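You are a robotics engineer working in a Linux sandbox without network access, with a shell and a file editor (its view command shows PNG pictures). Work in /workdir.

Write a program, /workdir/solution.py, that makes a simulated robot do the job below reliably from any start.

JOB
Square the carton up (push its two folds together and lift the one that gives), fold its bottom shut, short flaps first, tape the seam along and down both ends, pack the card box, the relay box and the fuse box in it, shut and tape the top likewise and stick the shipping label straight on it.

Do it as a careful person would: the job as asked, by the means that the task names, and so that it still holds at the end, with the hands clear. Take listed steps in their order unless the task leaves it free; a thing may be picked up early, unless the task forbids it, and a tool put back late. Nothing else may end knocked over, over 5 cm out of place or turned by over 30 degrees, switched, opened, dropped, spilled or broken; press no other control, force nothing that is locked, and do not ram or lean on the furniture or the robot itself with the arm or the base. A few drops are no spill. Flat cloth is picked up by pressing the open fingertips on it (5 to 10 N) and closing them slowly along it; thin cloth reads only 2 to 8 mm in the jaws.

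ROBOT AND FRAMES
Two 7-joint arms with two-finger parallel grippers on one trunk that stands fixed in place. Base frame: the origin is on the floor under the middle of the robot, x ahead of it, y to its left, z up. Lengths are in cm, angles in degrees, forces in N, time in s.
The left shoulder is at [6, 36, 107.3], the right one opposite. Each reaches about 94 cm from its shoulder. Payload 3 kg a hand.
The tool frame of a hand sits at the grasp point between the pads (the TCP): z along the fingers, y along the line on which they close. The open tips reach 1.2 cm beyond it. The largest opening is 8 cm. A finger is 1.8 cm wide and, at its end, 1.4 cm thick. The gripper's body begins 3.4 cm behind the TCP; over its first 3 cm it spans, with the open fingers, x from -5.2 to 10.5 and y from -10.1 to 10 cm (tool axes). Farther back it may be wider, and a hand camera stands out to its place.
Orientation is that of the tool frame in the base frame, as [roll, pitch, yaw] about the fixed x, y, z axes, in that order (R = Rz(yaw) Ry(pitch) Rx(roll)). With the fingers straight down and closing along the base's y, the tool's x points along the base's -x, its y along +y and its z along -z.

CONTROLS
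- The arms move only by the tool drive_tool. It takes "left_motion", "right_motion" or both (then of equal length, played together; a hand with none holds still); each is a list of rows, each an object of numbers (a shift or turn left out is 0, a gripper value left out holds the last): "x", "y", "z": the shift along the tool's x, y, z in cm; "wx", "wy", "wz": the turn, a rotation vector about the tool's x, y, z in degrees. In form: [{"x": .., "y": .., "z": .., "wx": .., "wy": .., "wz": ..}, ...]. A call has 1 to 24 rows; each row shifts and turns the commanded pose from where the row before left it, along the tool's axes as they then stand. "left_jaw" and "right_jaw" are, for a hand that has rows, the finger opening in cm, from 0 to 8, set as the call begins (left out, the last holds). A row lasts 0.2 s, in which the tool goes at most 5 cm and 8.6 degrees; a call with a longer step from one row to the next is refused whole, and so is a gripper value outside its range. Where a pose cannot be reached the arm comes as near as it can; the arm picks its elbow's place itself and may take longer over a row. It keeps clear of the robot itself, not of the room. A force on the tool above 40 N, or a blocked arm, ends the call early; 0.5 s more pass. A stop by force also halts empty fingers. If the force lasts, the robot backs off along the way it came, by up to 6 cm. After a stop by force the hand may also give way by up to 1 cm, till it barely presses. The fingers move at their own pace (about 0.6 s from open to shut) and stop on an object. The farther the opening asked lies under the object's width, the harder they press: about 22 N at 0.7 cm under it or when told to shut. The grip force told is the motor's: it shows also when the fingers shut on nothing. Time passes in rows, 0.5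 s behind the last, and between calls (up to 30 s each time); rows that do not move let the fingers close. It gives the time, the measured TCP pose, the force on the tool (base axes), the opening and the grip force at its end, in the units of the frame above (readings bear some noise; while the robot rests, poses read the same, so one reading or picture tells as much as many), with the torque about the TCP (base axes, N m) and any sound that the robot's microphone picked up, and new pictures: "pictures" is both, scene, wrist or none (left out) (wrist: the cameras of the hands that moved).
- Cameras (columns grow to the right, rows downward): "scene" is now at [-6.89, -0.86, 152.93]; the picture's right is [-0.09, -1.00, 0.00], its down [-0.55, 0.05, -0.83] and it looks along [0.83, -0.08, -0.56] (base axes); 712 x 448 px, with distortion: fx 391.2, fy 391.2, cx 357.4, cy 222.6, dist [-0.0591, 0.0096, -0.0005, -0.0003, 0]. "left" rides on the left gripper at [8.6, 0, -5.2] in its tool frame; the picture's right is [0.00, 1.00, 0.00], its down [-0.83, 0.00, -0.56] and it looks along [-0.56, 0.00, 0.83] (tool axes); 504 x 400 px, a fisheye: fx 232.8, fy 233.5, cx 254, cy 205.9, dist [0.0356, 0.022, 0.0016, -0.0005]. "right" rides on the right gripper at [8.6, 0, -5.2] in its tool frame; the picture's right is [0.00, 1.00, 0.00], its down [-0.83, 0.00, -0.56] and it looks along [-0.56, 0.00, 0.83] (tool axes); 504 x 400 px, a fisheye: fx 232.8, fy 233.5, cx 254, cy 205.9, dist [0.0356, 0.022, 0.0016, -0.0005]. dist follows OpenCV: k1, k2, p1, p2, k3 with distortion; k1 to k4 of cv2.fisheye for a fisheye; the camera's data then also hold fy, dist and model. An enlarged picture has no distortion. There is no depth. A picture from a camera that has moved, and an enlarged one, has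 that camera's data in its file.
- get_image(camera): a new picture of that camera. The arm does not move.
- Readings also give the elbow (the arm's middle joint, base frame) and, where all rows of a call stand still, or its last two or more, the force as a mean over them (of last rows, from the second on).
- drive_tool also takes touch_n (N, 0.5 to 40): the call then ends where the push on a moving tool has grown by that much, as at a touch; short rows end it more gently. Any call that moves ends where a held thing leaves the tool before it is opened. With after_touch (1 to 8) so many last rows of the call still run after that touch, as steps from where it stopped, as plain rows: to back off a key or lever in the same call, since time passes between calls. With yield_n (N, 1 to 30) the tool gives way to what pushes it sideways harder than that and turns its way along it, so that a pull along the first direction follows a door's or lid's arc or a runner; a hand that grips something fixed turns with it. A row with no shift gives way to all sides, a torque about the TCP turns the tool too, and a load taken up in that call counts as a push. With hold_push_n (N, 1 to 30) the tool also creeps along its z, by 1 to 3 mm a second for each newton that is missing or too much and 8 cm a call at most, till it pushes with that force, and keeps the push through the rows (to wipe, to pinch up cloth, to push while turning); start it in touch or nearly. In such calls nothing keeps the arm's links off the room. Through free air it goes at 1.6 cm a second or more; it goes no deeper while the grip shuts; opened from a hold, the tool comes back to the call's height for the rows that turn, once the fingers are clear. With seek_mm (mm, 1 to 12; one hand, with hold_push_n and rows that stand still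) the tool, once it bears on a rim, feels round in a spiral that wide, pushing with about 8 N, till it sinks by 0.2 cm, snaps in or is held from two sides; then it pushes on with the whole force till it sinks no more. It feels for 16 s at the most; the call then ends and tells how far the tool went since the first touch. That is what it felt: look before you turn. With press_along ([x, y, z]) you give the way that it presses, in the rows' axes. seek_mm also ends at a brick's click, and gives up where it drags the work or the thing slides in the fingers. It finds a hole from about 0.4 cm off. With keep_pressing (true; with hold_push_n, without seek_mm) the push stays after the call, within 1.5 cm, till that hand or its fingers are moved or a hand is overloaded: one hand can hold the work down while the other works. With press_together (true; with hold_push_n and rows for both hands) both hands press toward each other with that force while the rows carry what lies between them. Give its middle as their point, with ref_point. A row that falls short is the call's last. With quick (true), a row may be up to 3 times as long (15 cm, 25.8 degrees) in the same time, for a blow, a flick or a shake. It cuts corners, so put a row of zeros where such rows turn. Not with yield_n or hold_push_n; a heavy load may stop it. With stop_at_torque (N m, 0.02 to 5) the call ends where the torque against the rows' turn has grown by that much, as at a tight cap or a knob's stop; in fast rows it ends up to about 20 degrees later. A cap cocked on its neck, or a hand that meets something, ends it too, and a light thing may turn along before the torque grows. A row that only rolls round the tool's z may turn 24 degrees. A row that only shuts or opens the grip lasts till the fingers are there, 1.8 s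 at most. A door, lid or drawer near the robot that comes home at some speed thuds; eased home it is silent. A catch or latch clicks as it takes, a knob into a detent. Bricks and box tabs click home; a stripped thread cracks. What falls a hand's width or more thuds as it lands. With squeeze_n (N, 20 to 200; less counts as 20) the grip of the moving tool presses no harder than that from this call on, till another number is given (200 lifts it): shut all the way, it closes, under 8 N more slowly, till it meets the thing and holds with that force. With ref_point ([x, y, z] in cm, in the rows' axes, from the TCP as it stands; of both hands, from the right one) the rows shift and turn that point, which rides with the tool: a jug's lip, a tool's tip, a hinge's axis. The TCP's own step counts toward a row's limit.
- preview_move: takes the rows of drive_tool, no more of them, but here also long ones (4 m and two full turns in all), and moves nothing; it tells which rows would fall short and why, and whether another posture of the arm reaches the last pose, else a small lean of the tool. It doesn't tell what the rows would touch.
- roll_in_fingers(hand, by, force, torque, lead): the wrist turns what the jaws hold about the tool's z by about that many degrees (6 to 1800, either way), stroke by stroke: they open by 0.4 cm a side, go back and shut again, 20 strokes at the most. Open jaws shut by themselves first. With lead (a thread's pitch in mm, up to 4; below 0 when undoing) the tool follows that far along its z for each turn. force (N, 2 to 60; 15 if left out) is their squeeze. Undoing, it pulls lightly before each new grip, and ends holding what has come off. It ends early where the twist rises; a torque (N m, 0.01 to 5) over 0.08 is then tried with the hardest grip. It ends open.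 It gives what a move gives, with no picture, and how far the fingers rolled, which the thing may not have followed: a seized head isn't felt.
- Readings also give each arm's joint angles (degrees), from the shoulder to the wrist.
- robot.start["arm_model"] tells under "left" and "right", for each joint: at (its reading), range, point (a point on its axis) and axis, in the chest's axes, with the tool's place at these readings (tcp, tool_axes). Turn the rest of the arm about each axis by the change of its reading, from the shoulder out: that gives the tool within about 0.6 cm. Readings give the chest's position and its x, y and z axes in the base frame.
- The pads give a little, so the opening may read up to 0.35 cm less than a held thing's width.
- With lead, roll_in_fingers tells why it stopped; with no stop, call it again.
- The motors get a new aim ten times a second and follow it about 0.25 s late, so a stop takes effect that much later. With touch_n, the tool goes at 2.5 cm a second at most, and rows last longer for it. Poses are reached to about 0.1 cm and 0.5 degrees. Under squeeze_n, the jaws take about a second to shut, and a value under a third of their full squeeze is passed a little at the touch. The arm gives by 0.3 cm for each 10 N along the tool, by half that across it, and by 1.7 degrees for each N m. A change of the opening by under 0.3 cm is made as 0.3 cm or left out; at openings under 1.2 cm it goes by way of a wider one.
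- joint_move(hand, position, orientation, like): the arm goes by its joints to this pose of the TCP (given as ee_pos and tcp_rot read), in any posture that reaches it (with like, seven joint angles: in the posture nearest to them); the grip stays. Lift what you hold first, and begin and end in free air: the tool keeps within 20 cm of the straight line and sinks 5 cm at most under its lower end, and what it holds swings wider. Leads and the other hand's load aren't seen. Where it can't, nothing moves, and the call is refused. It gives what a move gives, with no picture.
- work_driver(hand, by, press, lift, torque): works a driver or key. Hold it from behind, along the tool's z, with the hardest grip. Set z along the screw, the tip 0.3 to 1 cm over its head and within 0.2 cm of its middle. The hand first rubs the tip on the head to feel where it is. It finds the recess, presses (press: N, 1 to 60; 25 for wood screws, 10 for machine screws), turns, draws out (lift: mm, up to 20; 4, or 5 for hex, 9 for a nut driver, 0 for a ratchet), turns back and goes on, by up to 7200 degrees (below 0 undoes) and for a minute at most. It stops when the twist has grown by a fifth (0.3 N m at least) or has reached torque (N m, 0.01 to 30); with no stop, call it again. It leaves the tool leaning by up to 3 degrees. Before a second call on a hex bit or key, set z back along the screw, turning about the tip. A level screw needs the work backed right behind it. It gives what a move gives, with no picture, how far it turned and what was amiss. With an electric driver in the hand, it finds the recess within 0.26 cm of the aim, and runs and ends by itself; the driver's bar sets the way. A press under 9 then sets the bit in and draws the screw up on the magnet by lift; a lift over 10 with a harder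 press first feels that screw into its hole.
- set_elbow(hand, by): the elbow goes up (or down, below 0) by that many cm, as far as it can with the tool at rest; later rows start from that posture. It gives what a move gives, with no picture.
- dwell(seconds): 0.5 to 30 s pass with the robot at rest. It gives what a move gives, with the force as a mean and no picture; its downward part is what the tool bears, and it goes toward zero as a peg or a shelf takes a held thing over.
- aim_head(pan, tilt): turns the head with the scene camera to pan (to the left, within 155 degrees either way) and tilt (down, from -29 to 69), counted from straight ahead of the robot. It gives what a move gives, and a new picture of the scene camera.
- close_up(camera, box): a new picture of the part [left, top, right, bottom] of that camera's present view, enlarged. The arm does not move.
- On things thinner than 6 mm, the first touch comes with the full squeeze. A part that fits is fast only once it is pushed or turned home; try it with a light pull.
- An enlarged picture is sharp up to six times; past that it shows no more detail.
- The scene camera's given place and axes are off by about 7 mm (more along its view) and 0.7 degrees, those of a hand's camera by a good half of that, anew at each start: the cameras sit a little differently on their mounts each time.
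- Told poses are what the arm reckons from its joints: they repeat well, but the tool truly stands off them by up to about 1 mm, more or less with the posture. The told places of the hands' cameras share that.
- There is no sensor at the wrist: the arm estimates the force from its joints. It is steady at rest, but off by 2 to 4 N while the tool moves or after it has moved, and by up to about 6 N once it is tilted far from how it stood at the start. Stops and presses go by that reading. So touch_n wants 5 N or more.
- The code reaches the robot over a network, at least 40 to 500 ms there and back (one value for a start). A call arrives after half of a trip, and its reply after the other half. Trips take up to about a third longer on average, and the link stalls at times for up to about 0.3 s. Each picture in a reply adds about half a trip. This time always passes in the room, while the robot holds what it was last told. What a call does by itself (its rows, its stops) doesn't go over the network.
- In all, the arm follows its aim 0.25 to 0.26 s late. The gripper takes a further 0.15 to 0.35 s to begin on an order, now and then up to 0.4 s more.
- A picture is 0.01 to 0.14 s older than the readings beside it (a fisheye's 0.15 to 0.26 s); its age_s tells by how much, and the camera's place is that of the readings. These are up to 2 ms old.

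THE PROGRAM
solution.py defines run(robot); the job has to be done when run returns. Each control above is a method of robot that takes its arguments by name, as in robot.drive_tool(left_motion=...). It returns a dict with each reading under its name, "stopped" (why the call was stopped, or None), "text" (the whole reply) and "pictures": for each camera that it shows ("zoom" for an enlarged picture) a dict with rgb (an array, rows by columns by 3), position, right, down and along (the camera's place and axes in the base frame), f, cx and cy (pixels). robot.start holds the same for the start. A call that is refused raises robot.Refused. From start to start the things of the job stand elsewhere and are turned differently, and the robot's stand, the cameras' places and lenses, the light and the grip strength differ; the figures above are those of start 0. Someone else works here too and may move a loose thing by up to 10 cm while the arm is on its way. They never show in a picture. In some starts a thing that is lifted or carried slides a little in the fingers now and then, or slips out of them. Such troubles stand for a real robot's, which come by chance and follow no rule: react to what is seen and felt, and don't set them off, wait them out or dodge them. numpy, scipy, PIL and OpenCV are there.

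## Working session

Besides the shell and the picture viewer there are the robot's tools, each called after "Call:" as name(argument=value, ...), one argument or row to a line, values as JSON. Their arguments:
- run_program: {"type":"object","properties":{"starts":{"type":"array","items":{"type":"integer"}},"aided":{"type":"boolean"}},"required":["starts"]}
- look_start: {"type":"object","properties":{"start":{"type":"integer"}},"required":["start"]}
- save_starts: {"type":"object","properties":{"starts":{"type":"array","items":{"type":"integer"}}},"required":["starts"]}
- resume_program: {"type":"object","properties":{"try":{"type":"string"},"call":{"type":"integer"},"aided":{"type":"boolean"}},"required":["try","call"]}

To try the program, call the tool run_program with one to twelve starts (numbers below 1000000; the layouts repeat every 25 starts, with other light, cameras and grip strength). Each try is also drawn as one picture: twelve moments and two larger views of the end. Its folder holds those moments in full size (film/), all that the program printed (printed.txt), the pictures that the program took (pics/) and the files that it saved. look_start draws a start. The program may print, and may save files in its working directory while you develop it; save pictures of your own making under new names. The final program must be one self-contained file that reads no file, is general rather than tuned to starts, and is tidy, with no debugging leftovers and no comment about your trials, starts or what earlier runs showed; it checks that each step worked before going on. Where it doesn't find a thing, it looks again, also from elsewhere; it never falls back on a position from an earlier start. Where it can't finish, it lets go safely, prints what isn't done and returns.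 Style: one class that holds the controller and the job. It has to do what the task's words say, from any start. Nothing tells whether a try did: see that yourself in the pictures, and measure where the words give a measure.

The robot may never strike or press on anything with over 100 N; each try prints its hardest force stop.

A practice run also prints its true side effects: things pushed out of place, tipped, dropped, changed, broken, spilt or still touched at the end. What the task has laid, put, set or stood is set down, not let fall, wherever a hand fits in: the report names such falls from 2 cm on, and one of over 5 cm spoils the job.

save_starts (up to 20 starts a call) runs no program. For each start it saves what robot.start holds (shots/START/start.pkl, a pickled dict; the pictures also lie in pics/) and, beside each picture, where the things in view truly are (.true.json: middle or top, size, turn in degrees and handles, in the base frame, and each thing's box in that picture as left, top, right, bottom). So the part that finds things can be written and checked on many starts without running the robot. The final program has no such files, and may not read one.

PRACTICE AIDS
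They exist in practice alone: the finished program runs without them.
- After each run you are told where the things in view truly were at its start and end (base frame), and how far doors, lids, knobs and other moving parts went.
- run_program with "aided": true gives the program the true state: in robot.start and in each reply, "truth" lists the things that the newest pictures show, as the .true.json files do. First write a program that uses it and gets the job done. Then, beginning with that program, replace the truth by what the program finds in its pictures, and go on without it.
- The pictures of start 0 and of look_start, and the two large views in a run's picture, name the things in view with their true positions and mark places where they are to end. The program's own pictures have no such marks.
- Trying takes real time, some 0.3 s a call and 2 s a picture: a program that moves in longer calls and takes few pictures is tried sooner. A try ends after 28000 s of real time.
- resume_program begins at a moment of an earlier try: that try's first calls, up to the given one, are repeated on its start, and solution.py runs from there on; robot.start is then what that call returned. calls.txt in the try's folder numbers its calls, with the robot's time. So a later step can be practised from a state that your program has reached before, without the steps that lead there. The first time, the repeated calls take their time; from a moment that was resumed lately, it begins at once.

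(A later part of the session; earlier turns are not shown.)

```bash
cd /workdir; cat src/h_gun.py src/h_tape.py
```

```text
    # ------------------------------------------------------------ handling the gun

    def close_on_gun(self, grasp, side=0):
        """Goes the last bit to a grasp of the handle and closes the hand."""
        if not (self.move({RIGHT: [grasp]}, step=1, touch=10) and self.clasp(RIGHT, 'gun', 2.2 + abs(sin(side)))):
            self.grip(RIGHT, 6)
            raise RuntimeError('the gun is not in the hand')

    def leave_gun(self):
        self.release(RIGHT, 3)
        self.move({RIGHT: [backed(self.aim[RIGHT], 11)]}, step=2, loose=True)

    def grip_gun(self, grasp):
        gun = self.approach('gun', {RIGHT: (grasp[0] + (-4, 0, 11), grasp[1])}, 5)
        self.move({RIGHT: [raised(grasp, 4)]}, gun, step=2)
        self.close_on_gun(within(gun, grasp))

    def slide_gun(self, goal):
        self.grip_gun(on_handle(-10))
        self.move({RIGHT: [on_handle(-10)]}, goal, step=0.7, turn=3)
        self.things['gun'] = goal
        self.leave_gun()

    def slide_gun_home(self):
        self.find('gun')
        if (abs(self.things['gun'] - self.gun_home) > (1.5, 1.5, 10)).any():
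            self.slide_gun(self.gun_home)
            self.find('gun')

    def spot_gun(self):
        """The place and axes of the gun, however it lies."""
        def shapes(trial):
            return list(zip(gun_parts(place + trial[:3], turned(axes, trial[3:])), ('red', 'orange')))

        low, high = vec(self.front - 3, -88, TABLE), vec(100, -10, TABLE + 26)
        self.find('carton')
        views = [self.zoom(list(itertools.product(*zip(low, high))))]
        for spots in GUN_LOOKOUTS:
            views += [self.visit(RIGHT, spot) or self.look(RIGHT) for spot in spots]
            place, axes = guess_gun(views, self.mounts, low, high)
            hidden = np.vstack([self.bulk('gun'), gun_parts(place, axes)[3][1:]])
            fit, share = refine(views, self.mounts, shapes, np.zeros(6), (1, 1, 1, 15, 8, 8), (2, 1.2, 0.6, 0.3), hidden)
            if share > 0.6:
                return place + fit[:3], turned(axes, fit[3:])
        raise RuntimeError('the gun is not to be seen')

    def plan_gun_grasp(self, place, axes):
        """The numbers of the handiest grasp of the gun as it lies, or None."""
        def cost(option):
            along, _, flip, _ = option
            return 100 * handle_grasp(place, axes, *option)[1][2, 2] + abs(along + 8) + flip / 20

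        pitches, sides = ((19, 0, -19), (0, 180)) if abs(axes[2, 2]) > 0.4 else ((70, 45, 19, 0, -19), (90, -90))
        others = np.vstack([self.bulk('gun'), [cuboid((80, -30, TABLE - 2), (40, 70, 2))]])
        for option in sorted(itertools.product((-4, -6, -8, -11, -14), pitches, (0, 180), sides), key=cost):
            way = [backed(handle_grasp(place, axes, *option), by) for by in (0, 5, 10)]
            if (way[0][1][2, 2] < -0.55 and all(reachable(RIGHT, pose, 1.02) for pose in way)
                    and min(gap(hand_parts(pose, 5), others) for pose in way) > 0.3
                    and gap(hand_parts(way[0], 5), np.vstack(gun_parts(place, axes))) > 0.05):
                return option
        return None

    def grasp_gun(self, place, axes, option):
        grasp = handle_grasp(place, axes, *option)
        self.reach(RIGHT, backed(grasp, 10), 5)
        self.close_on_gun(grasp, option[3])
        return grasp

    def drag_gun(self, place, axes, option):
        """Drags the gun to the rack, handle toward the robot. If it is on its edge, it is then tipped toward its plate."""
        def on_rack(gun, up):
            z = TABLE - skeleton(np.vstack(gun_parts(0 * UP, gun)))[:, 2].min()
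            return handle_grasp(vec(*self.rack[:2], z + up), gun, *option)

        grasp, (*_, flip, side) = self.grasp_gun(place, axes, option), option
        yaw = wrap(math.degrees(math.atan2(axes[1, 0], axes[0, 0])) + flip - 50) + 50 - flip
        resting = ry(-math.degrees(math.asin(axes[2, 0])) * abs(sin(side))) @ rx(-side)
        turns = [axes] + [rz(turn) @ resting for turn in np.linspace(yaw, self.rack[2], 6)]
        turns += [rz(self.rack[2]) @ rx(tip * sin(side)) @ resting for tip in (20, 40)]
        self.move({RIGHT: [raised(grasp, 1.5)] + [on_rack(turn, 1.5) for turn in turns]}, step=1.5, turn=5)
        self.move({RIGHT: [on_rack(turns[-1], 0)]}, step=0.7, touch=10)
        self.leave_gun()

    def flip_gun(self, place, axes):
        """Lifts the upturned gun by the handle's end till it hangs from the fingers, turns it round and lays it down."""
        self.grasp_gun(place, axes, (-13.5, 0, 0, 180))
        self.grip(RIGHT, 0, 25)
        self.move({RIGHT: [(vec(2, 0, TABLE + 31), rz(yaw) @ DOWN) for yaw in (0, 90, 180)]}, self.rack, 2, 6)
        arc = [(vec(15 - 29 * sin(a), 0, TABLE + 29 * cos(a)), ry(-45) @ rz(180) @ DOWN) for a in range(0, 85, 12)]
        self.move({RIGHT: arc}, self.rack, 1.5, 5)
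        self.leave_gun()

    def retrieve_gun(self):
        """Lays the fallen gun out again, one move at a time. If the hand has no room, the carton is moved aside."""
        for _ in range(7):
            place, axes = self.spot_gun()
            clear = axes[0, 0] > 0.8 and place[0] > self.front + 10 and place[1] < -53
            if clear and axes[2, 2] > 0.97:
                self.things['gun'] = vec(*place[:2], math.degrees(math.asin(axes[1, 0])))
                return
            option = self.plan_gun_grasp(place, axes)
            aside = [goal for goal in (moved(self.things['carton'], 0, y) for y in (9, 7, 5, 3))
                     if goal[1] < self.bench[1] + 11 and gap(self.carton(goal), self.bulk('carton', 'gun')) > 0.3]
            if clear and axes[2, 2] < -0.9:
                self.flip_gun(place, axes)
            elif option:
                self.drag_gun(place, axes, option)
            elif aside:
                self.slide_carton(aside[0], from_above=True)
            else:
                break
        raise RuntimeError('the gun cannot be laid out again')

    # ------------------------------------------------------------ taping

    def sealed(self):
        """Whether tape shows on both sides of the seam, all along the top and down the near wall."""
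        self.find('carton')
        way = [(x, 0.2) for x in np.linspace(11, -11.5, 10)] + [(-HALF_L - BOARD, z) for z in (-1, -2.3, -3.6)]
        points = np.array([[within(self.things['carton'], (vec(x, y, self.rim + z), DOWN))[0] for x, z in way]
                           for y in (-5, -0.8, 0.8, 5)])
        r, _, b = np.moveaxis(colours_at(self.zoom(points.reshape(-1, 3)), self.mounts, points), -1, 0)
        warmth = (r - b) / (r + b + 0.15)
        return (warmth[1:3] > np.median(warmth[::3]) + 0.11).all()

    def tape(self):
        """Fetches the gun, tapes the seam and lays the gun back."""
        if self.sealed():
            return
        if (abs(self.things['carton'] - self.bench) > (1, 2.5, 4.5)).any():
            self.slide_carton(self.bench)
        self.find('gun')
        for _ in range(3):
            handle = within(self.things['gun'], on_handle())
            excess = 70 * (stretch(RIGHT, handle) - 0.99)
            if excess > 0.7:
                self.slide_gun(self.things['gun'] - excess * unit(from_shoulder(RIGHT, handle[0]) * (1, 1, 0)))
        self.grip_gun(on_handle())
        try:
            self.lay_tape()
        finally:
            if self.holds(RIGHT):
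                self.lay_gun_back()
        if not self.sealed():
            raise RuntimeError('the tape does not cover the seam')

    def lay_gun_back(self):
        """Lays the gun where it was. If it is still at the carton, it is first drawn off sideways."""
        (place, axes), gun, bench = self.aim[RIGHT], self.things['gun'], rz(self.bench[2])
        if place[1] > self.bench[1] - 8:
            off = vec(math.copysign(2.5, place[0] - self.bench[0]), 0, 1)
            self.move({RIGHT: [(place + bench @ off, axes), (place + bench @ (off + (0, -17, -1)), axes)]}, step=1.5)
        self.move({RIGHT: [raised(on_handle(), 10), raised(on_handle(), 3)]}, gun, step=3, turn=6)
        self.move({RIGHT: [on_handle()]}, gun, step=0.7, touch=10)
        self.leave_gun()

    def lay_tape(self):
        """Rolls the tape up the far wall, along the seam and down the near wall."""
        def roll(*stations, twist=0, step=0.8):
            self.heard = ''
            self.move({RIGHT: [taping(x, top + z, lean, twist, slid) for x, z, lean in stations]}, carton, step, 4)

        def astride(z):
            return tip_at(vec(-7.7, 0, top + z), rz(-35) @ ry(-32) @ DOWN, 0.9)

        def aside(z):
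            return tip_at(vec(min(71 - carton[0], 4), 5.8, top + z), leaning(LEFT, 35), 0.9)

        top, end, slid = self.rim + 0.2, HALF_L + BOARD + 1.2, 0.0
        self.reach(LEFT, within(self.things['carton'], astride(9)), 8)
        self.settle('carton', [self.look(LEFT)], self.things['carton'])
        carton = self.things['carton']
        self.move({LEFT: [astride(-0.4)]}, carton, step=1)
        self.move({RIGHT: [raised(self.aim[RIGHT], 14), within(moved(carton, 0, -18), taping(-3, top + 11, 0))]}, step=3)
        roll((4, 11, 0), (end + 0.8, 4, 0), step=3)
        roll((end + 0.8, -LEG, -1), (end, -LEG, -1), step=1.5)
        for twist in (4, 7, 10):
            roll((end, -LEG, -1), twist=twist)
            roll((end, -0.7, -1), twist=twist, step=0.5)
            if 'rip' in self.heard:
                break
        else:
            raise RuntimeError('the tape does not take')
        roll((end + 0.2, -0.7, 0), (end + 0.2, 1, 0), (end - 1, 2, 0), (end - 2.7, 2, 0))
        slid = 0.9 - self.press({RIGHT: -UP}, lambda _, depth: taping(end - 2.7, top + 1.8 - depth, 0), carton, 9, 2)
        roll((end - 2.1, 0.9, 0), (2.5, 0.9, 0))
        self.angles = vec(90, 90, 90, 90, 90)
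        self.move({LEFT: [astride(4), (vec(-7, 12, top + 8), rz(-55) @ ry(-32) @ DOWN), aside(5)]}, carton)
        self.move({LEFT: [aside(-0.5)]}, carton, step=1, jaws=6)
        roll((-4, 0.9, 0), (2 - end, 0.9, 10))
        roll(*[(1.5 - end, 1.6, lean) for lean in (15, 30, 45, 60, 75, 90)], (-end - 0.4, 1, 97), (-end - 0.4, -1, 97), step=2)
        x = -end - 0.4 + self.press({RIGHT: vec(1, 0, 0)}, lambda _, depth: taping(depth - end - 0.4, top - 1, 97, 0, slid),
                                    carton, 8, 2.5)
        roll((x, -LEG, 97), step=0.5)
        # A pull to the side parts the tape.
        away = [within(moved(carton, 0, y), taping(x + on, z, 97, 0, slid))
                for y, on, z in ((0, -2, top - LEG), (-14, -2, TABLE + 8), (-20, 8, TABLE + 8))]
        self.move({RIGHT: away}, step=1.8)
```

```bash
cd /workdir; cat src/d_ctl.py src/z_run.py
```

```text
# ---------------------------------------------------------------- the robot at work

class Packer:
    """Drives the two arms through the job. A step that goes wrong raises RuntimeError."""

    def __init__(self, robot):
        self.robot, self.reading, self.heard = robot, robot.start, ''
        self.aim = {hand: self.pose(hand) for hand in HANDS}
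        self.mounts = {camera: np.zeros(6) for camera in (LEFT, RIGHT, 'scene')}
        self.grey, self.head = {}, None
        self.things = {}                # x, y and yaw of what stands on the table
        self.rolled = dict.fromkeys(ZONES, 0)   # how far each thing has rolled about its length
        self.load = self.source = None  # what has been taken up and not yet put down, and the pose it was taken in
        self.rim = None                 # the height of the carton's upper hinges, once it stands
        self.angles = vec(2, 0, 0, 0, 0)    # the angle between its walls, and those of its upper flaps
        self.rest = {}                  # each hand's force reading before it began to press
        self.bench = self.rack = None   # where the carton is worked on, and where a fallen gun is laid out
        self.front = self.left_edge = self.gun_home = None

    # ------------------------------------------------------------ moving

    def pose(self, hand):
        turn = Rotation.from_euler('xyz', self.reading[hand + '_tcp_rot'], degrees=True)
        return vec(*self.reading[hand + '_ee_pos']), turn.as_matrix()

    def force(self, hand):
        return vec(*self.reading[hand + '_ft_force'])

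    def opening(self, hand):
        return self.reading[hand + '_grip_width']

    def holds(self, hand):
        return self.reading[hand + '_finger_force'] > 5 and self.opening(hand) > 1

    def call(self, control, **arguments):
        reply = getattr(self.robot, control)(**arguments)
        if 'left_ee_pos' in reply:
            self.reading = reply
        self.heard += ' '.join(line for line in reply['text'].split('\n') if 'heard:' in line)
        return reply

    def move(self, ways, frame=(0, 0, 0), step=4.0, turn=8.0, jaws=None, touch=None, loose=False, **extras):
        """Takes the hands together through their lists of poses, which are given in frame.

        With touch, a push of that size ends the move. A loose move may fall short. Returns whether it came to its end.
        """
        tracks = {hand: [self.aim[hand]] for hand in ways}
        for goals in zip(*ways.values()):
            legs = {hand: (tracks[hand][-1], within(frame, goal)) for hand, goal in zip(ways, goals)}
            count = int(max(max(np.linalg.norm(a[0] - b[0]) / step, np.linalg.norm(turn_between(a[1], b[1])) / turn)
                            for a, b in legs.values())) + 1
            for hand, (a, b) in legs.items():
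                tracks[hand] += [between(a, b, (i + 1) / count) for i in range(count)]
        for first in range(0, len(tracks[hand]) - 1, 24):
            arguments = dict(extras, touch_n=touch) if touch else dict(extras)
            for hand, track in tracks.items():
                part = track[first:first + 25]
                rows = [map(float, (*(b[0] - a[0]) @ a[1], *turn_between(a[1], b[1]))) for a, b in zip(part, part[1:])]
                arguments[hand + '_motion'] = [dict(zip(('x', 'y', 'z', 'wx', 'wy', 'wz'), row)) for row in rows]
                if jaws is not None:
                    arguments[hand + '_jaw'] = float(jaws)
                self.aim[hand] = part[-1]
            stopped = self.call('drive_tool', **arguments)['stopped']
            short = any(np.linalg.norm(self.aim[hand][0] - self.pose(hand)[0]) > 3 + 0.06 * np.linalg.norm(self.force(hand))
                        for hand in tracks)
            for hand in tracks:
                if stopped or short or f'{hand} hand out of reach' in self.reading['text']:
                    self.aim[hand] = self.pose(hand)
            if stopped or short:
                if (touch and 'force' in stopped) if stopped else loose:
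                    return False
                raise RuntimeError(stopped or 'a hand fell short')
        return True

    def together(self, way, **options):
        return self.move({hand: way(hand) for hand in HANDS}, **options)

    def lift(self, hand, by, **options):
        return self.move({hand: [raised(self.aim[hand], by)]}, **options)

    def grip(self, hand, opening, force=200):
        self.move({hand: [self.aim[hand]] * 5}, jaws=opening, squeeze_n=force)

    def clasp(self, hand, name, width, force=200, slack=0.5):
        """Closes the hand. Returns whether it holds a thing of that width."""
        self.grip(hand, width - 1 if force < 200 else 0, force)
        self.load, self.source = name, self.aim[hand]
        return -0.5 < self.opening(hand) - width < slack

    def release(self, hand, wider):
        if not self.holds(hand):
            raise RuntimeError(f'the {self.load} is no longer in the hand')
        self.grip(hand, min(self.opening(hand) + wider, 8))
        self.load = None

    def aloft(self, hand, pose):
        """The pose, lifted clear of all that is on the table."""
        ceiling = max(100, skeleton(self.carton(vec(0, 0, 0)))[:, 2].max() + 9)
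        return drawn_in(hand, raised(pose, max(ceiling - pose[0][2], 0)))

    def swing(self, hand, pose):
        """Goes to the pose by the joints, into the arm's usual posture. Returns False if the arm finds no way."""
        try:
            self.call('joint_move', hand=hand, position=pose[0].tolist(), like=vec(*usual_posture(hand, pose)).tolist(),
                      orientation=Rotation.from_matrix(pose[1]).as_euler('xyz', degrees=True).tolist())
        except self.robot.Refused:
            return False
        if self.reading['stopped']:
            self.aim[hand] = self.pose(hand)
            raise RuntimeError(self.reading['stopped'])
        self.aim[hand] = pose
        return True

    def reach(self, hand, pose, jaws=None):
        """Goes up, over and down to the pose."""
        for _ in range(3):
            up = self.aloft(hand, self.aim[hand])
            if up[0][2] > self.aim[hand][0][2] + 0.5:
                self.move({hand: [up]}, loose=True)
        over = self.aloft(hand, pose)
        if not self.swing(hand, over):
            self.swing(hand, ((self.aim[hand][0] + over[0]) / 2, over[1]))
            if not self.swing(hand, over):
                self.move({hand: [over]})
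        if jaws is not None or np.linalg.norm(over[0] - pose[0]) > 0.1:
            self.move({hand: [pose]}, jaws=jaws)

    def visit(self, hand, spot):
        pose = self.aloft(hand, (vec(*spot[:3]), rz(spot[3]) @ DOWN))
        if np.linalg.norm(pose[0] - self.aim[hand][0]) > 1:
            self.reach(hand, pose)

    def park(self, *hands):
        for hand in hands or HANDS:
            self.visit(hand, PARK[hand])

    def pressing(self, ways, frame):
        """The mean force with which the hands press along their ways, which are given in frame."""
        return np.mean([(self.rest[hand] - self.force(hand)) @ rz(frame[2]) @ way for hand, way in ways.items()])

    def press(self, ways, pose, frame, force, most, depth=0.0):
        """Moves the hands on by pose(hand, depth) till they press along their ways with the force. Returns that depth."""
        if not depth:
            self.rest = {hand: self.force(hand) for hand in ways}
        while depth < most:
            self.move({hand: [pose(hand, depth)] for hand in ways}, frame, step=0.6)
            missing = force - self.pressing(ways, frame)
            if missing < 1:
                return depth
            depth += np.clip(missing / 25, 0.1, 0.6)
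        raise RuntimeError('the carton is not where it was seen')

    def let_go(self):
        """Puts back what the hands still hold and takes them clear."""
        self.aim = {hand: self.pose(hand) for hand in HANDS}
        if (self.force(LEFT) - self.force(RIGHT))[1] > 14:
            self.together(lambda hand: [raised(self.aim[hand], -12)], step=1, touch=8)
        for hand in filter(self.holds, HANDS if self.load else ()):
            self.reach(hand, raised(self.source, 5))
            self.move({hand: [self.source]}, step=1, touch=8)
            self.grip(hand, min(self.opening(hand) + 1.5, 8))
        self.together(lambda hand: [backed(self.aim[hand], 5)], step=1, touch=15, loose=True)
        self.park()

    # ------------------------------------------------------------ looking

    def view(self, picture, camera):
        axes = np.column_stack([picture['right'], picture['down'], picture['along']])
        image = cv2.GaussianBlur(np.float32(picture['rgb']), (0, 0), 0.7)
        if camera in HANDS:     # leave out the lens's dark rim and the fingers
            row, column = np.indices(image.shape[:2])
            image[(np.hypot(column - picture['cx'], row - picture['cy']) > 255) | (row > 262)] = np.nan
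        view = dict(picture, camera=camera, axes=Rotation.from_matrix(axes).as_matrix(), image=image)
        if camera not in self.grey:
            self.grey[camera] = np.float32(table_grey(view, self.mounts))
        image /= self.grey[camera]
        return view

    def look(self, hand):
        self.call('dwell', seconds=0.5)
        return self.view(self.call('get_image', camera=hand)['pictures'][hand], hand)

    def zoom(self, points):
        """An enlarged picture from the head that shows the points."""
        spots = np.column_stack(pixels(self.head, self.mounts, np.array(points, float)))
        box = np.clip([spots.min(0) - 12, spots.max(0) + 12], 0, self.head['rgb'].shape[1::-1])
        return self.view(self.call('close_up', camera='scene', box=[int(b) for b in box.flat])['pictures']['zoom'], 'scene')

    def carton(self, pose):
        """The carton's parts in its present shape. Five angles after x, y and yaw stand for another shape."""
        corner, *flaps = pose[3:] if len(pose) > 3 else self.angles
        return standing_carton(pose, self.rim, corner, flaps) if self.rim else lying_carton(pose, corner)

    def size(self, name):
        return abs(rx(self.rolled[name])) @ BOXES[name]

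    def solid(self, name, pose):
        """All parts of a thing that lies at the pose."""
        if name in BOXES:
            return on_table([cuboid(self.size(name)[2] / 2 * UP, self.size(name) / 2)], pose)
        if name == 'gun':
            return np.vstack(gun_parts(vec(*pose[:2], GUN_Z), rz(pose[2])))
        return self.carton(pose) if name == 'carton' else feeder_parts(pose)

    def shapes(self, name, pose):
        """The parts by which a thing is recognised, each with its colour."""
        if name == 'gun':
            return [(np.vstack(gun_parts(vec(*pose[:2], GUN_Z), rz(pose[2]))[:3:2]), 'red')]
        if name == 'label':
            return [(sheet_parts(LABEL, pose, TABLE + FEEDER[2]), 'white')]
        if name == 'relay box':
            return [(sheet_parts(self.size(name), pose, TABLE + self.size(name)[2]), 'white')]
        shapes = [(self.solid(name, pose), COLOURS[name])]
        if name == 'card box' and not self.rolled[name]:
            shapes.append((sheet_parts((3.7, 3.2), moved(pose, 5), TABLE + BOXES[name][2]), 'white'))
        return shapes

    def bulk(self, *but):
        """The parts of everything on the table but the named things."""
        return np.vstack([np.zeros((0, 3, 4)), *(self.solid(*thing) for thing in self.things.items() if thing[0] not in but)])

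    def settle(self, name, views, guess):
        """Fits a thing's pose to the views, starting from a guess. Returns how well it fits, or 0 if it isn't there."""
        if name == 'carton' and self.rim:
            guess = (*guess, *self.angles)
        pose, share = refine(views, self.mounts, lambda trial: self.shapes(name, trial), guess,
                             (3, 3, 15, 2, 4, 4, 4, 4)[:len(guess)], (1.5, 0.6, 0.3), self.bulk(name))
        if share < 0.55:
            return 0
        self.things[name] = pose[:3]
        return share

    def locate(self, name, view):
        """Searches a view for a thing. A box that has slipped may lie on any side."""
        def match(roll):
            self.rolled[name] = roll
            pose, score = search(view, self.mounts, lambda trial: self.shapes(name, trial), zone, yaws, self.bulk(name))
            return score > 0.3 and self.settle(name, [view], pose)

        *zone, yaws = ZONES[name]
        if name == 'carton' and name in self.things:
            yaws = np.add(yaws, self.things[name][2])
        return match(max((0, 90, 180), key=match) if name == self.load else self.rolled[name])

    def find(self, name):
        """Looks for a thing with the head: where it was, then all round. Failing that, the hands look."""
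        self.park()
        if name in self.things and name != self.load:
            view = self.zoom(np.vstack([skeleton(parts) for parts, _ in self.shapes(name, self.things[name])]))
            if self.settle(name, [view], self.things[name]):
                return
        reach = skeleton(self.shapes(name, vec(0, 0, 0))[0][0])
        corners = [reach + (x, y, 0) for x, y in itertools.product(*ZONES[name][:2])]
        if self.locate(name, self.zoom(np.vstack(corners))):
            return
        for hand, spots in LOOKOUTS.items():
            found = any(self.visit(hand, spot) or self.locate(name, self.look(hand)) for spot in spots)
            self.park(hand)
            if found:
                return
        raise RuntimeError(f'the {name} is not to be seen')

    def stayed(self, name, *hands):
        """A last look from the hands before they close in. Returns False if the thing is elsewhere by now."""
        before, aims = self.things[name], dict(self.aim)
        seen = self.settle(name, [self.look(hand) for hand in hands], before)
        if not seen:
            self.find(name)
        shift = self.things[name] - before
        same = np.hypot(*shift[:2]) < 1.2 and abs(wrap(shift[2])) < 6
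        if same and not seen:
            for hand in hands:
                self.reach(hand, aims[hand])
        return same

    def approach(self, name, poses, jaws):
        """Brings the hands to their poses in a thing's frame, anew if it has been moved. Returns that frame."""
        for _ in range(4):
            for hand, pose in poses.items():
                self.reach(hand, within(self.things[name], pose), jaws)
            if self.stayed(name, *poses):
                return self.things[name]
        raise RuntimeError(f'the {name} does not stay in its place')

    def expect(self, *flaps):
        """Checks that each flap has left its old place and shows at its new angle."""
        old, self.angles = self.angles, vec(90, *flaps)
        self.find('carton')
        before, after = self.carton((*self.things['carton'], *old)), self.carton(self.things['carton'])
        view = self.zoom(skeleton(np.vstack([before, after])))
        for parts, others, there in ((before, after, False), (after, before, True)):
            for part in parts:
                points = np.vstack([skeleton(part[None] * (size, size, size, 1)) for size in (0.3, 0.55, 0.8)])
                points = points[~pierced(grown(others, 0.5), eye_of(view, self.mounts)[0], points)]
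                if len(points) > 12:
                    brown = np.nanmean(likeness(colours_at(view, self.mounts, points[None]), 'brown'))
                    if brown < 0.6 if there else brown > 0.9:
                        raise RuntimeError('a flap is not as it should be')

    def calibrate(self):
        """Learns how the cameras sit on their mounts from seven views of the flat carton."""
        def mounts(numbers):
            return dict(self.mounts, left=numbers[:6], right=numbers[6:12])

        self.park()
        self.head = self.view(self.call('aim_head', pan=-14, tilt=42)['pictures']['scene'], 'scene')
        views = []
        for hand, spots in LOOKOUTS.items():
            for spot in spots:
                self.visit(hand, spot)
                views.append(self.look(hand))
            self.park(hand)
        *zone, yaws = ZONES['carton']
        pose, _ = max((search(view, self.mounts, lambda trial: self.shapes('carton', trial), zone, yaws)
                       for view in views[::3]), key=lambda result: result[1])
        numbers, share = refine(views, mounts, lambda trial: self.shapes('carton', trial[12:]),
                                (*np.zeros(12), *pose), (*[0.25] * 12, 5, 5, 10), (2, 0.8, 0.4))
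        flat = self.shapes('carton', numbers[12:])
        head, head_share = refine([self.zoom(skeleton(flat[0][0]))], lambda trial: {'scene': trial}, lambda _: flat,
                                  np.zeros(6), (0.4, 0.4, 0.7, 0.6, 0.6, 0.6), (6, 3, 1, 0.4))
        if min(share, head_share) < 0.85:
            raise RuntimeError('the pictures of the flat carton do not agree')
        self.mounts, self.things['carton'] = dict(mounts(numbers), scene=head), numbers[12:]

    def survey(self):
        """Finds the table's front and left edges and all things, and chooses the place of work."""
        self.calibrate()
        profile = np.nanmedian(colours_at(self.head, self.mounts, floor_plan((49, -12), (140, 350), 0.1))[..., 1], 1)
        self.front = 49 + 0.1 * np.argmax(profile[:-6] - profile[6:])
        profile = np.nanmedian(colours_at(self.head, self.mounts, floor_plan((60, 24), (300, 280), 0.1))[..., 1], 0)
        self.left_edge = 23.3 + 0.1 * np.argmin(profile)
        farther = np.clip(self.front - 54.7, 0, 1.5)
        self.bench, self.rack = vec(67.5 + farther, -20, -6 - 2.7 * farther), vec(self.front + 14, -60, -15)
        for name in list(ZONES)[1:]:
            self.find(name)
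        self.gun_home = self.things['gun']


    # ------------------------------------------------------------ the whole job

    def steps(self):
        return [('find the things', self.survey), ('square the carton up', self.square_up),
                ('stand it upside down', self.stand_up), ('fold the short bottom flaps', self.fold_short_flaps),
                ('turn the carton lengthwise', self.spin), ('fold the long bottom flaps', self.fold_long_flaps),
                ('tape the bottom', self.tape), ('turn the carton upright', self.turn_over),
                ('open its top', self.spread_flaps), ('pack the boxes', self.pack_boxes),
                ('fold the short top flaps', self.fold_top_short_flaps),
                ('fold the long top flaps', self.fold_top_long_flaps), ('tape the top', self.tape),
                ('lay the label on', self.lay_label), ('press it down', self.press_label),
                ('put the gun in its place', self.slide_gun_home)]

    def retrieve(self):
        """Looks for what has left the hands in some unknown way."""
        if self.load == 'gun':
            self.retrieve_gun()
        else:
            self.find(self.load)
        self.load = None

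    def attempt(self, action):
        """Returns whether the action went well. If it did not, the hands are taken clear."""
        try:
            action()
            return True
        except (RuntimeError, self.robot.Refused) as trouble:
            print(f'Trouble: {trouble}')
        try:
            self.let_go()
        except (RuntimeError, self.robot.Refused) as trouble:
            print(f'The hands are not clear: {trouble}')
        return False

    def perform(self, step):
        """Does a step, and begins it again if it goes wrong. Returns whether it is done."""
        for _ in range(4):
            if self.attempt(step):
                return True
            if self.load and not self.attempt(self.retrieve):
                self.attempt(self.retrieve)
        return False

    def work(self):
        steps = self.steps()
        while steps and self.perform(steps[0][1]):
            del steps[0]
        print('Not done: ' + ', '.join(what for what, _ in steps) if steps else 'The job is done.')


def run(robot):
    Packer(robot).work()
```

```bash
cd /workdir; cat src/c_vis.py src/i_pack.py; cat dev/x_far.py
```

```text
# ---------------------------------------------------------------- vision

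def ramp(x, low, high):
    return np.clip((x - low) / (high - low), 0, 1)


def likeness(rgb, colour):
    """How much each pixel has the named colour, from 0 to 1. The table's grey is (1, 1, 1) in rgb."""
    r, g, b = np.moveaxis(rgb, -1, 0)
    light, warm, red = (r + g + b) / 3, (r - b) / (r + b + 0.15), (r - g) / (r + g + 0.15)
    if colour == 'brown':
        return ramp(warm, 0.02, 0.21)
    if colour == 'black':
        return ramp(np.log(b + 0.01), 0, -1.0) * np.maximum(ramp(red, 0.09, 0.06), ramp(r, 0.5, 0.4))
    if colour == 'white':
        return ramp(light, 1.0, 1.8)
    if colour == 'yellow':
        return ramp(warm - 2.2 * np.maximum(red, 0), 0.02, 0.3)
    if colour == 'orange':
        return ramp(red, 0.02, 0.17)
    if colour == 'deep orange':
        return ramp(red + warm, 0.35, 0.48)
    return ramp(red - 0.4 * np.maximum(warm, 0), 0.02, 0.2)


def eye_of(view, mounts):
    """The camera's place and axes, corrected by what is known of its mounting error."""
    error = mounts[view['camera']]
    return view['position'] + view['axes'] @ error[:3], turned(view['axes'], error[3:])


def pixels(view, mounts, points):
    eye, axes = eye_of(view, mounts)
    x, y, z = np.moveaxis((points - eye) @ axes, -1, 0)
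    k = view.get('dist')
    if view.get('model') == 'fisheye':
        r = np.hypot(x, y) + 1e-9
        t = np.arctan2(r, z)
        gain = t * (1 + k[0] * t ** 2 + k[1] * t ** 4 + k[2] * t ** 6 + k[3] * t ** 8) / r
        a, b = x * gain, y * gain
    else:
        a, b = x / np.maximum(z, 1e-3), y / np.maximum(z, 1e-3)
        if k is not None:
            r2 = np.minimum(a * a + b * b, 3)
            gain = 1 + k[0] * r2 + k[1] * r2 ** 2 + k[4] * r2 ** 3
            a, b = (a * gain + 2 * k[2] * a * b + k[3] * (r2 + 2 * a * a),
                    b * gain + 2 * k[3] * a * b + k[2] * (r2 + 2 * b * b))
    return view['f'] * a + view['cx'], view.get('fy', view['f']) * b + view['cy']


def colours_at(view, mounts, points):
    """The picture's colours at a two-dimensional array of points; NaN where it doesn't show them."""
    u, v = (np.float32(np.clip(c, -9, 9999)) for c in pixels(view, mounts, points))
    return cv2.remap(view['image'], u, v, cv2.INTER_LINEAR, borderValue=(np.nan,) * 3)


def floor_plan(corner, counts, step):
    x, y = np.indices(counts) * step
    return np.dstack([corner[0] + x, corner[1] + y, x * 0 + TABLE])


def table_grey(view, mounts, cast=None):
    """The table's colour in a picture; cast is that colour in an earlier one of the same camera."""
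    rgb = colours_at(view, mounts, floor_plan((57, -80), (57, 154), 0.7)).reshape(-1, 3)
    rgb = rgb[rgb.sum(1) > 120]
    grey, slack = (np.ones(3), 0.16) if cast is None else (cast, 0.07)
    for _ in range(4):
        r, g, b = (rgb / grey).T
        near = abs(r - b) < slack * (r + b)
        if slack < 0.1:
            near &= abs(np.log(g + 1e-3)) < 0.45
        if near.sum() < 30:
            break
        grey, slack = np.median(rgb[near], 0), 0.07
    return grey


def search(view, mounts, shapes, zone, yaws, hidden=()):
    """Roughly, the pose (x, y, yaw) within zone at which the outlines of shapes(pose) best hold their colours."""
    eye, step, rim = eye_of(view, mounts)[0], 0.4, 3
    pose, score = vec(np.mean(zone[0]), np.mean(zone[1]), 0), -1
    cube = np.array([(*corner, 1) for corner in itertools.product((-1, 1), repeat=3)]).T
    for _ in range(3):
        matches = 0
        for i, (_, colour) in enumerate(shapes(pose)):
            rays = np.array([np.moveaxis(shapes(vec(*pose[:2], yaw))[i][0] @ cube, 1, 2) for yaw in yaws]) - eye
            shadows = (eye + rays * (TABLE - eye[2]) / rays[..., 2:])[..., :2] - pose[:2]
            low = shadows.min((0, 1, 2)) - (rim + 1) * step
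            size = np.int32((shadows.max((0, 1, 2)) - low) / step) + rim + 2
            plan = floor_plan(np.array(zone)[:, 0] + low, np.int32(np.ptp(zone, axis=1) / step) + size, step)
            seen = np.float32(np.nan_to_num(likeness(colours_at(view, mounts, plan), colour), nan=0.1))
            seen[pierced(hidden, eye, plan.reshape(-1, 3)).reshape(seen.shape)] = 0.1
            patterns = []
            for shadow in np.int32((shadows - low)[..., ::-1] / step * 16):
                inside = np.zeros(size, np.uint8)
                for corners in shadow:
                    cv2.fillConvexPoly(inside, cv2.convexHull(corners), 1, shift=4)
                ring = cv2.dilate(inside, np.ones((3, 3), np.uint8), iterations=rim) - inside
                patterns.append(np.float32(inside / inside.sum() - ring / ring.sum()))
            matches = matches + np.array([cv2.matchTemplate(seen, p, cv2.TM_CCORR) for p in patterns])
        turn, row, column = np.unravel_index(matches.argmax(), matches.shape)
        pose, score = vec(zone[0][0] + row * step, zone[1][0] + column * step, yaws[turn]), matches.max() / (i + 1)
    return pose, score


def outline(view, mounts, parts, colour, reach, hidden=()):
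    """Looks for the colour's edge within reach of the parts' outline.

    Returns the outline's points where it is found (as cuboid number and place), the normals
    of the planes of sight through the edge in the camera's axes, and how many points were tried.
    """
    eye, axes = eye_of(view, mounts)
    number, place, axis = edge_points(parts, 0.5)
    points, tangent = points_of(parts, number, place), parts[number, :, axis]
    normal = unit(np.cross(tangent, points - eye))
    ahead, behind = (pierced(parts, eye, points + side * 0.01 * normal) for side in (1, -1))
    normal[ahead] *= -1
    keep = (ahead != behind) & ~pierced(parts, eye, points + 0.8 * normal) & ~pierced(hidden, eye, points)
    number, place, points, tangent, normal = (a[keep] for a in (number, place, points, tangent, normal))
    if not keep.any():
        return number, place, normal, 0
    pixel = np.linalg.norm(points - eye, axis=1).mean() / view['f']
    step, flank = max(pixel / 2, reach / 16), 6
    count = int(reach / step) + 2
    offsets = step * (np.arange(2 * (count + flank)) - count - flank + 0.5)
    profile = likeness(colours_at(view, mounts, points[:, None] + normal[:, None] * offsets[:, None]), colour)
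    shown = np.isfinite(profile).all(1)
    total = np.pad(np.cumsum(np.nan_to_num(profile), 1), ((0, 0), (1, 0)))
    drop = (2 * total[:, flank:-flank] - total[:, :-2 * flank] - total[:, 2 * flank:]) / flank
    best = drop.argmax(1)
    a, b, c = (drop[np.arange(len(best)), np.clip(best + i, 0, 2 * count)] for i in (-1, 0, 1))
    found = shown & (b > 0.2) & (best > 0) & (best < 2 * count)
    offset = step * (best - count + 0.5 * (a - c) / np.minimum(a - 2 * b + c, -1e-6))
    planes = unit(np.cross(tangent, points + normal * offset[:, None] - eye)) @ axes
    return number[found], place[found], planes[found], shown.sum()


def refine(views, mounts, shapes, start, slack, reaches, hidden=()):
    """Fits numbers to the outlines in the views.

    shapes(numbers) gives a list of (parts, colour); mounts may be a function of the numbers too.
    slack is how far each number may be from its start. Returns the numbers and the share of the
    outline that agrees with the pictures.
    """
    mounts_of = mounts if callable(mounts) else lambda _: mounts
    start, slack = np.array(start, float), np.array(slack, float)
    numbers, share = start, 0.0
    for reach in reaches:
        edges = [(view, i, outline(view, mounts_of(numbers), parts, colour, reach, hidden))
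                 for view in views for i, (parts, colour) in enumerate(shapes(numbers))]

        def misses(trial):
            models, rows = shapes(trial), []
            for view, i, (number, place, planes, _) in edges:
                eye, axes = eye_of(view, mounts_of(trial))
                rows.append(((points_of(models[i][0], number, place) - eye) @ axes * planes).sum(1))
            return np.concatenate(rows)

        def costs(trial):
            miss = misses(trial) / (0.25 * reach)
            return np.concatenate([0.5 * np.sign(miss) * np.sqrt(np.log1p(miss ** 2)), (trial - start) / slack])

        numbers = least_squares(costs, numbers, x_scale=slack, max_nfev=12, ftol=1e-3).x
        share = (abs(misses(numbers)) < 0.25).sum() / max(sum(edge[2][3] for edge in edges), 30)
    return numbers, share


def guess_gun(views, mounts, low, high):
    """Roughly, the place and axes of the gun between the corners low and high, however it lies.

    Random poses are rated by the colours that the views show at the handle, the hub and the roll.
    Brown counts little against a pose, since the carton may hide a part.
    """
    def colours(view, points, red):
        rgb = colours_at(view, mounts, points)
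        right = np.where(red, likeness(rgb, 'red'), likeness(rgb, 'deep orange') - likeness(rgb, 'red'))
        return np.nan_to_num(np.maximum(right, 0.4 * likeness(rgb, 'brown')) - 0.5)

    ring, middle = np.array([rz(a)[:, 0] for a in range(0, 360, 40)]), vec(-8.7, -1.7, 0)
    marks = np.vstack([middle + np.outer(range(-6, 7), (1, 0, 0)), ROLL + 2.5 * (ring + UP),
                       ROLL + 4.5 * ring + 2.5 * UP, ROLL + 5.2 * ring + UP, ROLL + 5.2 * ring - UP]) - middle
    normals = np.vstack([np.zeros((13, 3)), np.tile(UP, (18, 1)), ring, ring])
    random, count = np.random.default_rng(0), 12000
    cloud = random.uniform(low, high, (500, 500, 3))
    places = cloud.reshape(-1, 3)[np.argsort(-sum(colours(view, cloud, True) for view in views), None)[:200]]
    places, turns = random.choice(places, count), Rotation.from_quat(random.normal(size=(count, 4)))
    for spread in (2, 1.2, 0.7, 0.4, 0):
        axes = turns.as_matrix()
        points = places[:, None] + marks @ np.swapaxes(axes, 1, 2)
        score = sum((colours(view, points, np.arange(len(marks)) < 22)
                     * (((view['position'] - places)[:, None] @ axes)[:, 0] @ normals.T >= 0)).sum(1) for view in views)
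        height = points[..., 2].min(1) - TABLE
        score -= 100 * (height < -0.5 - spread) + 6 * (height > 1.5 + spread)
        best = random.choice(np.argsort(-score)[:1 + int(30 * spread)], count)
        places = places[best] + random.normal(0, spread / 2, (count, 3))
        turns = turns[best] * Rotation.from_rotvec(random.normal(0, spread, (count, 3)) * (25, 5, 5), degrees=True)
    return places[0] - turns[0].apply(middle), turns[0].as_matrix()

    # ------------------------------------------------------------ packing

    def turn_over(self):
        """Takes the carton by its long walls and rolls it upright."""
        def held(hand, inward, x=2.5, z=TABLE + 12, roll=-180):
            return sideways(hand, vec(x, 0, z), roll, HALF_W + BOARD - inward, 8)

        if self.rim == BOTTOM_RIM:
            carton = self.hands_beside(held, 7, 2.5)
            inward = self.hoist(held, carton)
            self.together(lambda hand: [held(hand, inward, z=TABLE + 21)], frame=carton, step=2)
            self.together(lambda hand: [held(hand, inward, -2.5, TABLE + 22, roll) for roll in range(-180, 1, 15)],
                          frame=self.bench, step=2, turn=6)
            self.set_down(lambda hand, depth: held(hand, depth, -2.5, TABLE + 7, 0), inward, self.bench)
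            self.things['carton'], self.rim, self.angles = self.bench, TOP_RIM, vec(90, 0, 0, 0, 0)
        self.find('carton')

    def spread_flaps(self):
        """Bends the long top flaps outward, to make room for the hand."""
        def hooked(hand, y, z, tilt):
            return beside(hand, 0, y, TOP_RIM + z, tilt)

        carton = self.approach('carton', {hand: hooked(hand, 14, 17, 20) for hand in HANDS}, 4)
        for way in (((6.5, 11.7, 15), (6.5, 6.2, 15), (10, 6.2, 10), (13, 4.7, 10), (14.5, 1.7, 10), (14.5, 0, 10)),
                    ((14.5, 5, 10), (16, 14, 10))):
            self.together(lambda hand: [hooked(hand, *station) for station in way], frame=carton, step=2)
        self.expect(-45, 0, -45, 0)

    def packing_grasp(self, name, pose):
        """The grasp and the opening with which the right hand can take a box at this pose to the carton, or None."""
        for flip in (0, 180):
            grasp = vec(0, 0, TABLE + self.size(name)[2] - 0.7), rz(flip) @ DOWN @ ry(16)
            opening = self.free_opening(RIGHT, name, pose, grasp, 0.5)
            if opening:
                return grasp, opening
        return None

    def pack(self, name, x, roll, floor):
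        """Sets a box crosswise on the floor height. The hand fills the carton's length, so it rolls to reach x."""
        def inside(up):
            z = floor + (height - 0.7) * cos(roll) + width / 2 * sin(roll) + up
            return vec(x, 0, z), ry(roll) @ rz(90) @ DOWN @ ry(16)

        for _ in range(4):
            self.shift([name], self.packing_grasp)
            self.park(LEFT)
            grasp, opening = self.packing_grasp(name, self.things[name])
            if self.take(RIGHT, name, grasp, opening):
                break
        else:
            raise RuntimeError(f'the {name} does not come into the hand')
        carton, (_, width, height) = self.things['carton'], self.size(name)
        self.move({RIGHT: [raised(self.aim[RIGHT], 24), within(carton, inside(24))]}, step=2.5, turn=6)
        if self.move({RIGHT: [inside(1.5)]}, carton, step=1.5, touch=8):
            self.move({RIGHT: [inside(0.2)]}, carton, step=0.5, touch=8)
        if self.aim[RIGHT][0][2] > inside(2.5)[0][2]:
            self.move({RIGHT: [inside(24)]}, carton, step=2)
            self.carry(RIGHT, name, grasp, self.things[name], (24,))
            self.find('carton')
            raise RuntimeError(f'the {name} catches on something')
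        self.release(RIGHT, 1.1)
        del self.things[name]
        self.move({RIGHT: [inside(5)]}, carton, step=1.5)

    def pack_boxes(self):
        """Packs the card box and pushes it to the near end, then stacks the other two in the middle."""
        def pushing(x, z):
            return vec(x, 0, TABLE + z), ry(4) @ rz(90) @ DOWN @ ry(16)

        if 'card box' in self.things:
            self.pack('card box', -2.8, 20, TABLE + 0.7)
            self.move({RIGHT: [pushing(0.9, 9), pushing(0.9, 3.5)]}, self.things['carton'], step=1.5, jaws=0)
            self.grip(RIGHT, 8)
            self.move({RIGHT: [pushing(-1.1, 3.5), pushing(-0.6, 3.5)]}, self.things['carton'], step=0.7)
            self.lift(RIGHT, 24)
        floor = TABLE + 0.4
        for name, x in (('relay box', -0.8), ('fuse box', -1.1)):
            if name in self.things:
                self.pack(name, x, 8, floor)
                self.lift(RIGHT, 20)
            floor += self.size(name)[2]
        self.expect(-45, 0, -45, 0)

    # ------------------------------------------------------------ closing

    def fold_top_short_flaps(self):
        """Folds both short flaps in by opening the jaws, and on down as far as the boxes allow."""
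        def fork(hand, up):
            return beside(hand, -SIDE[hand] * (HALF_L + 2.3), 0, TOP_RIM + up, 18)

        carton = self.approach('carton', {hand: fork(hand, 14) for hand in (RIGHT, LEFT)}, 0)
        self.together(lambda hand: [fork(hand, 6.2)], frame=carton, step=1.5)
        for jaws in (2, 3.5, 5, 6.5, 8):
            self.together(lambda hand: [fork(hand, 6.2)], frame=carton, jaws=jaws)
        self.together(lambda hand: [fork(hand, -2.1)], frame=carton, step=1)
        self.together(lambda hand: [fork(hand, 14)], frame=carton, step=1.5)
        self.expect(-45, 65, -45, 65)

    def fold_top_long_flaps(self):
        """The right hand holds the short flaps flat till the left long flap lies on them, then folds the other."""
        def pushing(hand, angles):
            tilt, x = (np.interp(angles[0], (30, 90), (60, 50)), -5) if hand == LEFT else (50, 2)
            return [on_flap(hand, TOP_RIM, angle, tilt, x, np.interp(angle, (-20, 60), (7, 5))) for angle in angles]

        def at(hand, *stations):
            return [beside(hand, -5 if hand == LEFT else 0, y, TOP_RIM + z, tilt) for y, z, tilt in stations]

        carton = self.approach('carton', {RIGHT: at(RIGHT, (1.5, 14, 15))[0], LEFT: at(LEFT, (24, 14, 40))[0]}, 8)
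        self.move({RIGHT: at(RIGHT, (1.5, -1, 15))}, carton, step=1)
        self.move({LEFT: at(LEFT, (18, 3.7, 60))}, carton, step=2, jaws=6)
        self.move({LEFT: pushing(LEFT, range(-55, 36, 15))}, carton, step=1)
        self.move({LEFT: pushing(LEFT, range(60, 76, 15))}, carton, step=1)
        self.move({RIGHT: at(RIGHT, (2.5, 5.7, 15), (6, 13.7, 20), (22, 13.7, 35), (18, 3.7, 50))}, carton, step=2)
        self.move({LEFT: pushing(LEFT, [96])}, carton, step=1)
        self.move({RIGHT: pushing(RIGHT, range(-54, 97, 15))}, carton, step=1)
        self.together(lambda hand: pushing(hand, range(81, 5, -15)), frame=carton, step=1.5)
        self.expect(45, 90, 45, 90)

def farview(self, tag=''):
    self.park(); self.find('carton')
    self.reach(RIGHT, (vec(91, -44, 100), ry(-25) @ rz(125) @ DOWN)); self.look(RIGHT); print('far view', tag, self.calls); self.park()
def stepper(self):
    carton = self.things['carton']; top = self.rim + 0.2
    def go(x, z, lean, twist=0, step=0.8, say=True):
        self.heard = ''
        self.move({RIGHT: [taping(x, top + z, lean, twist)]}, carton, step, 4)
        print('x%.1f z%.1f lean%.0f tw%.0f' % (x, z, lean, twist), self.force(RIGHT).round(1), self.moment(RIGHT), 'w', self.opening(RIGHT), 'ff', self.reading['right_finger_force'], self.heard)
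    return go, HALF_L + BOARD + 1.2
def print(*a, **k):
    global OUT
    OUT = OUT or open('dev.txt', 'w'); say(*a, file=OUT, flush=True)
    if not str(a[0]).startswith(('   fit', '   search', '   at trouble')): say(*a)
def where(self):
    self.call('get_image', camera='scene'); t = self.T['red tape gun']; ce, ha = vec(*t['centre']), vec(*t['handles'][0])
    roller = ce + (ce - ha) / 9.35 * 14.15
    a, b = (vec(*self.T['carton %s bottom flap' % k]['centre']) for k in ('front', 'back'))
    return 'true y of roller %.2f' % ((roller - (a + b) / 2) @ rz(-7))[1] + ' gun y %.2f tilt %s' % (((ce - (a + b) / 2) @ rz(-7))[1], t['tilt'])
```

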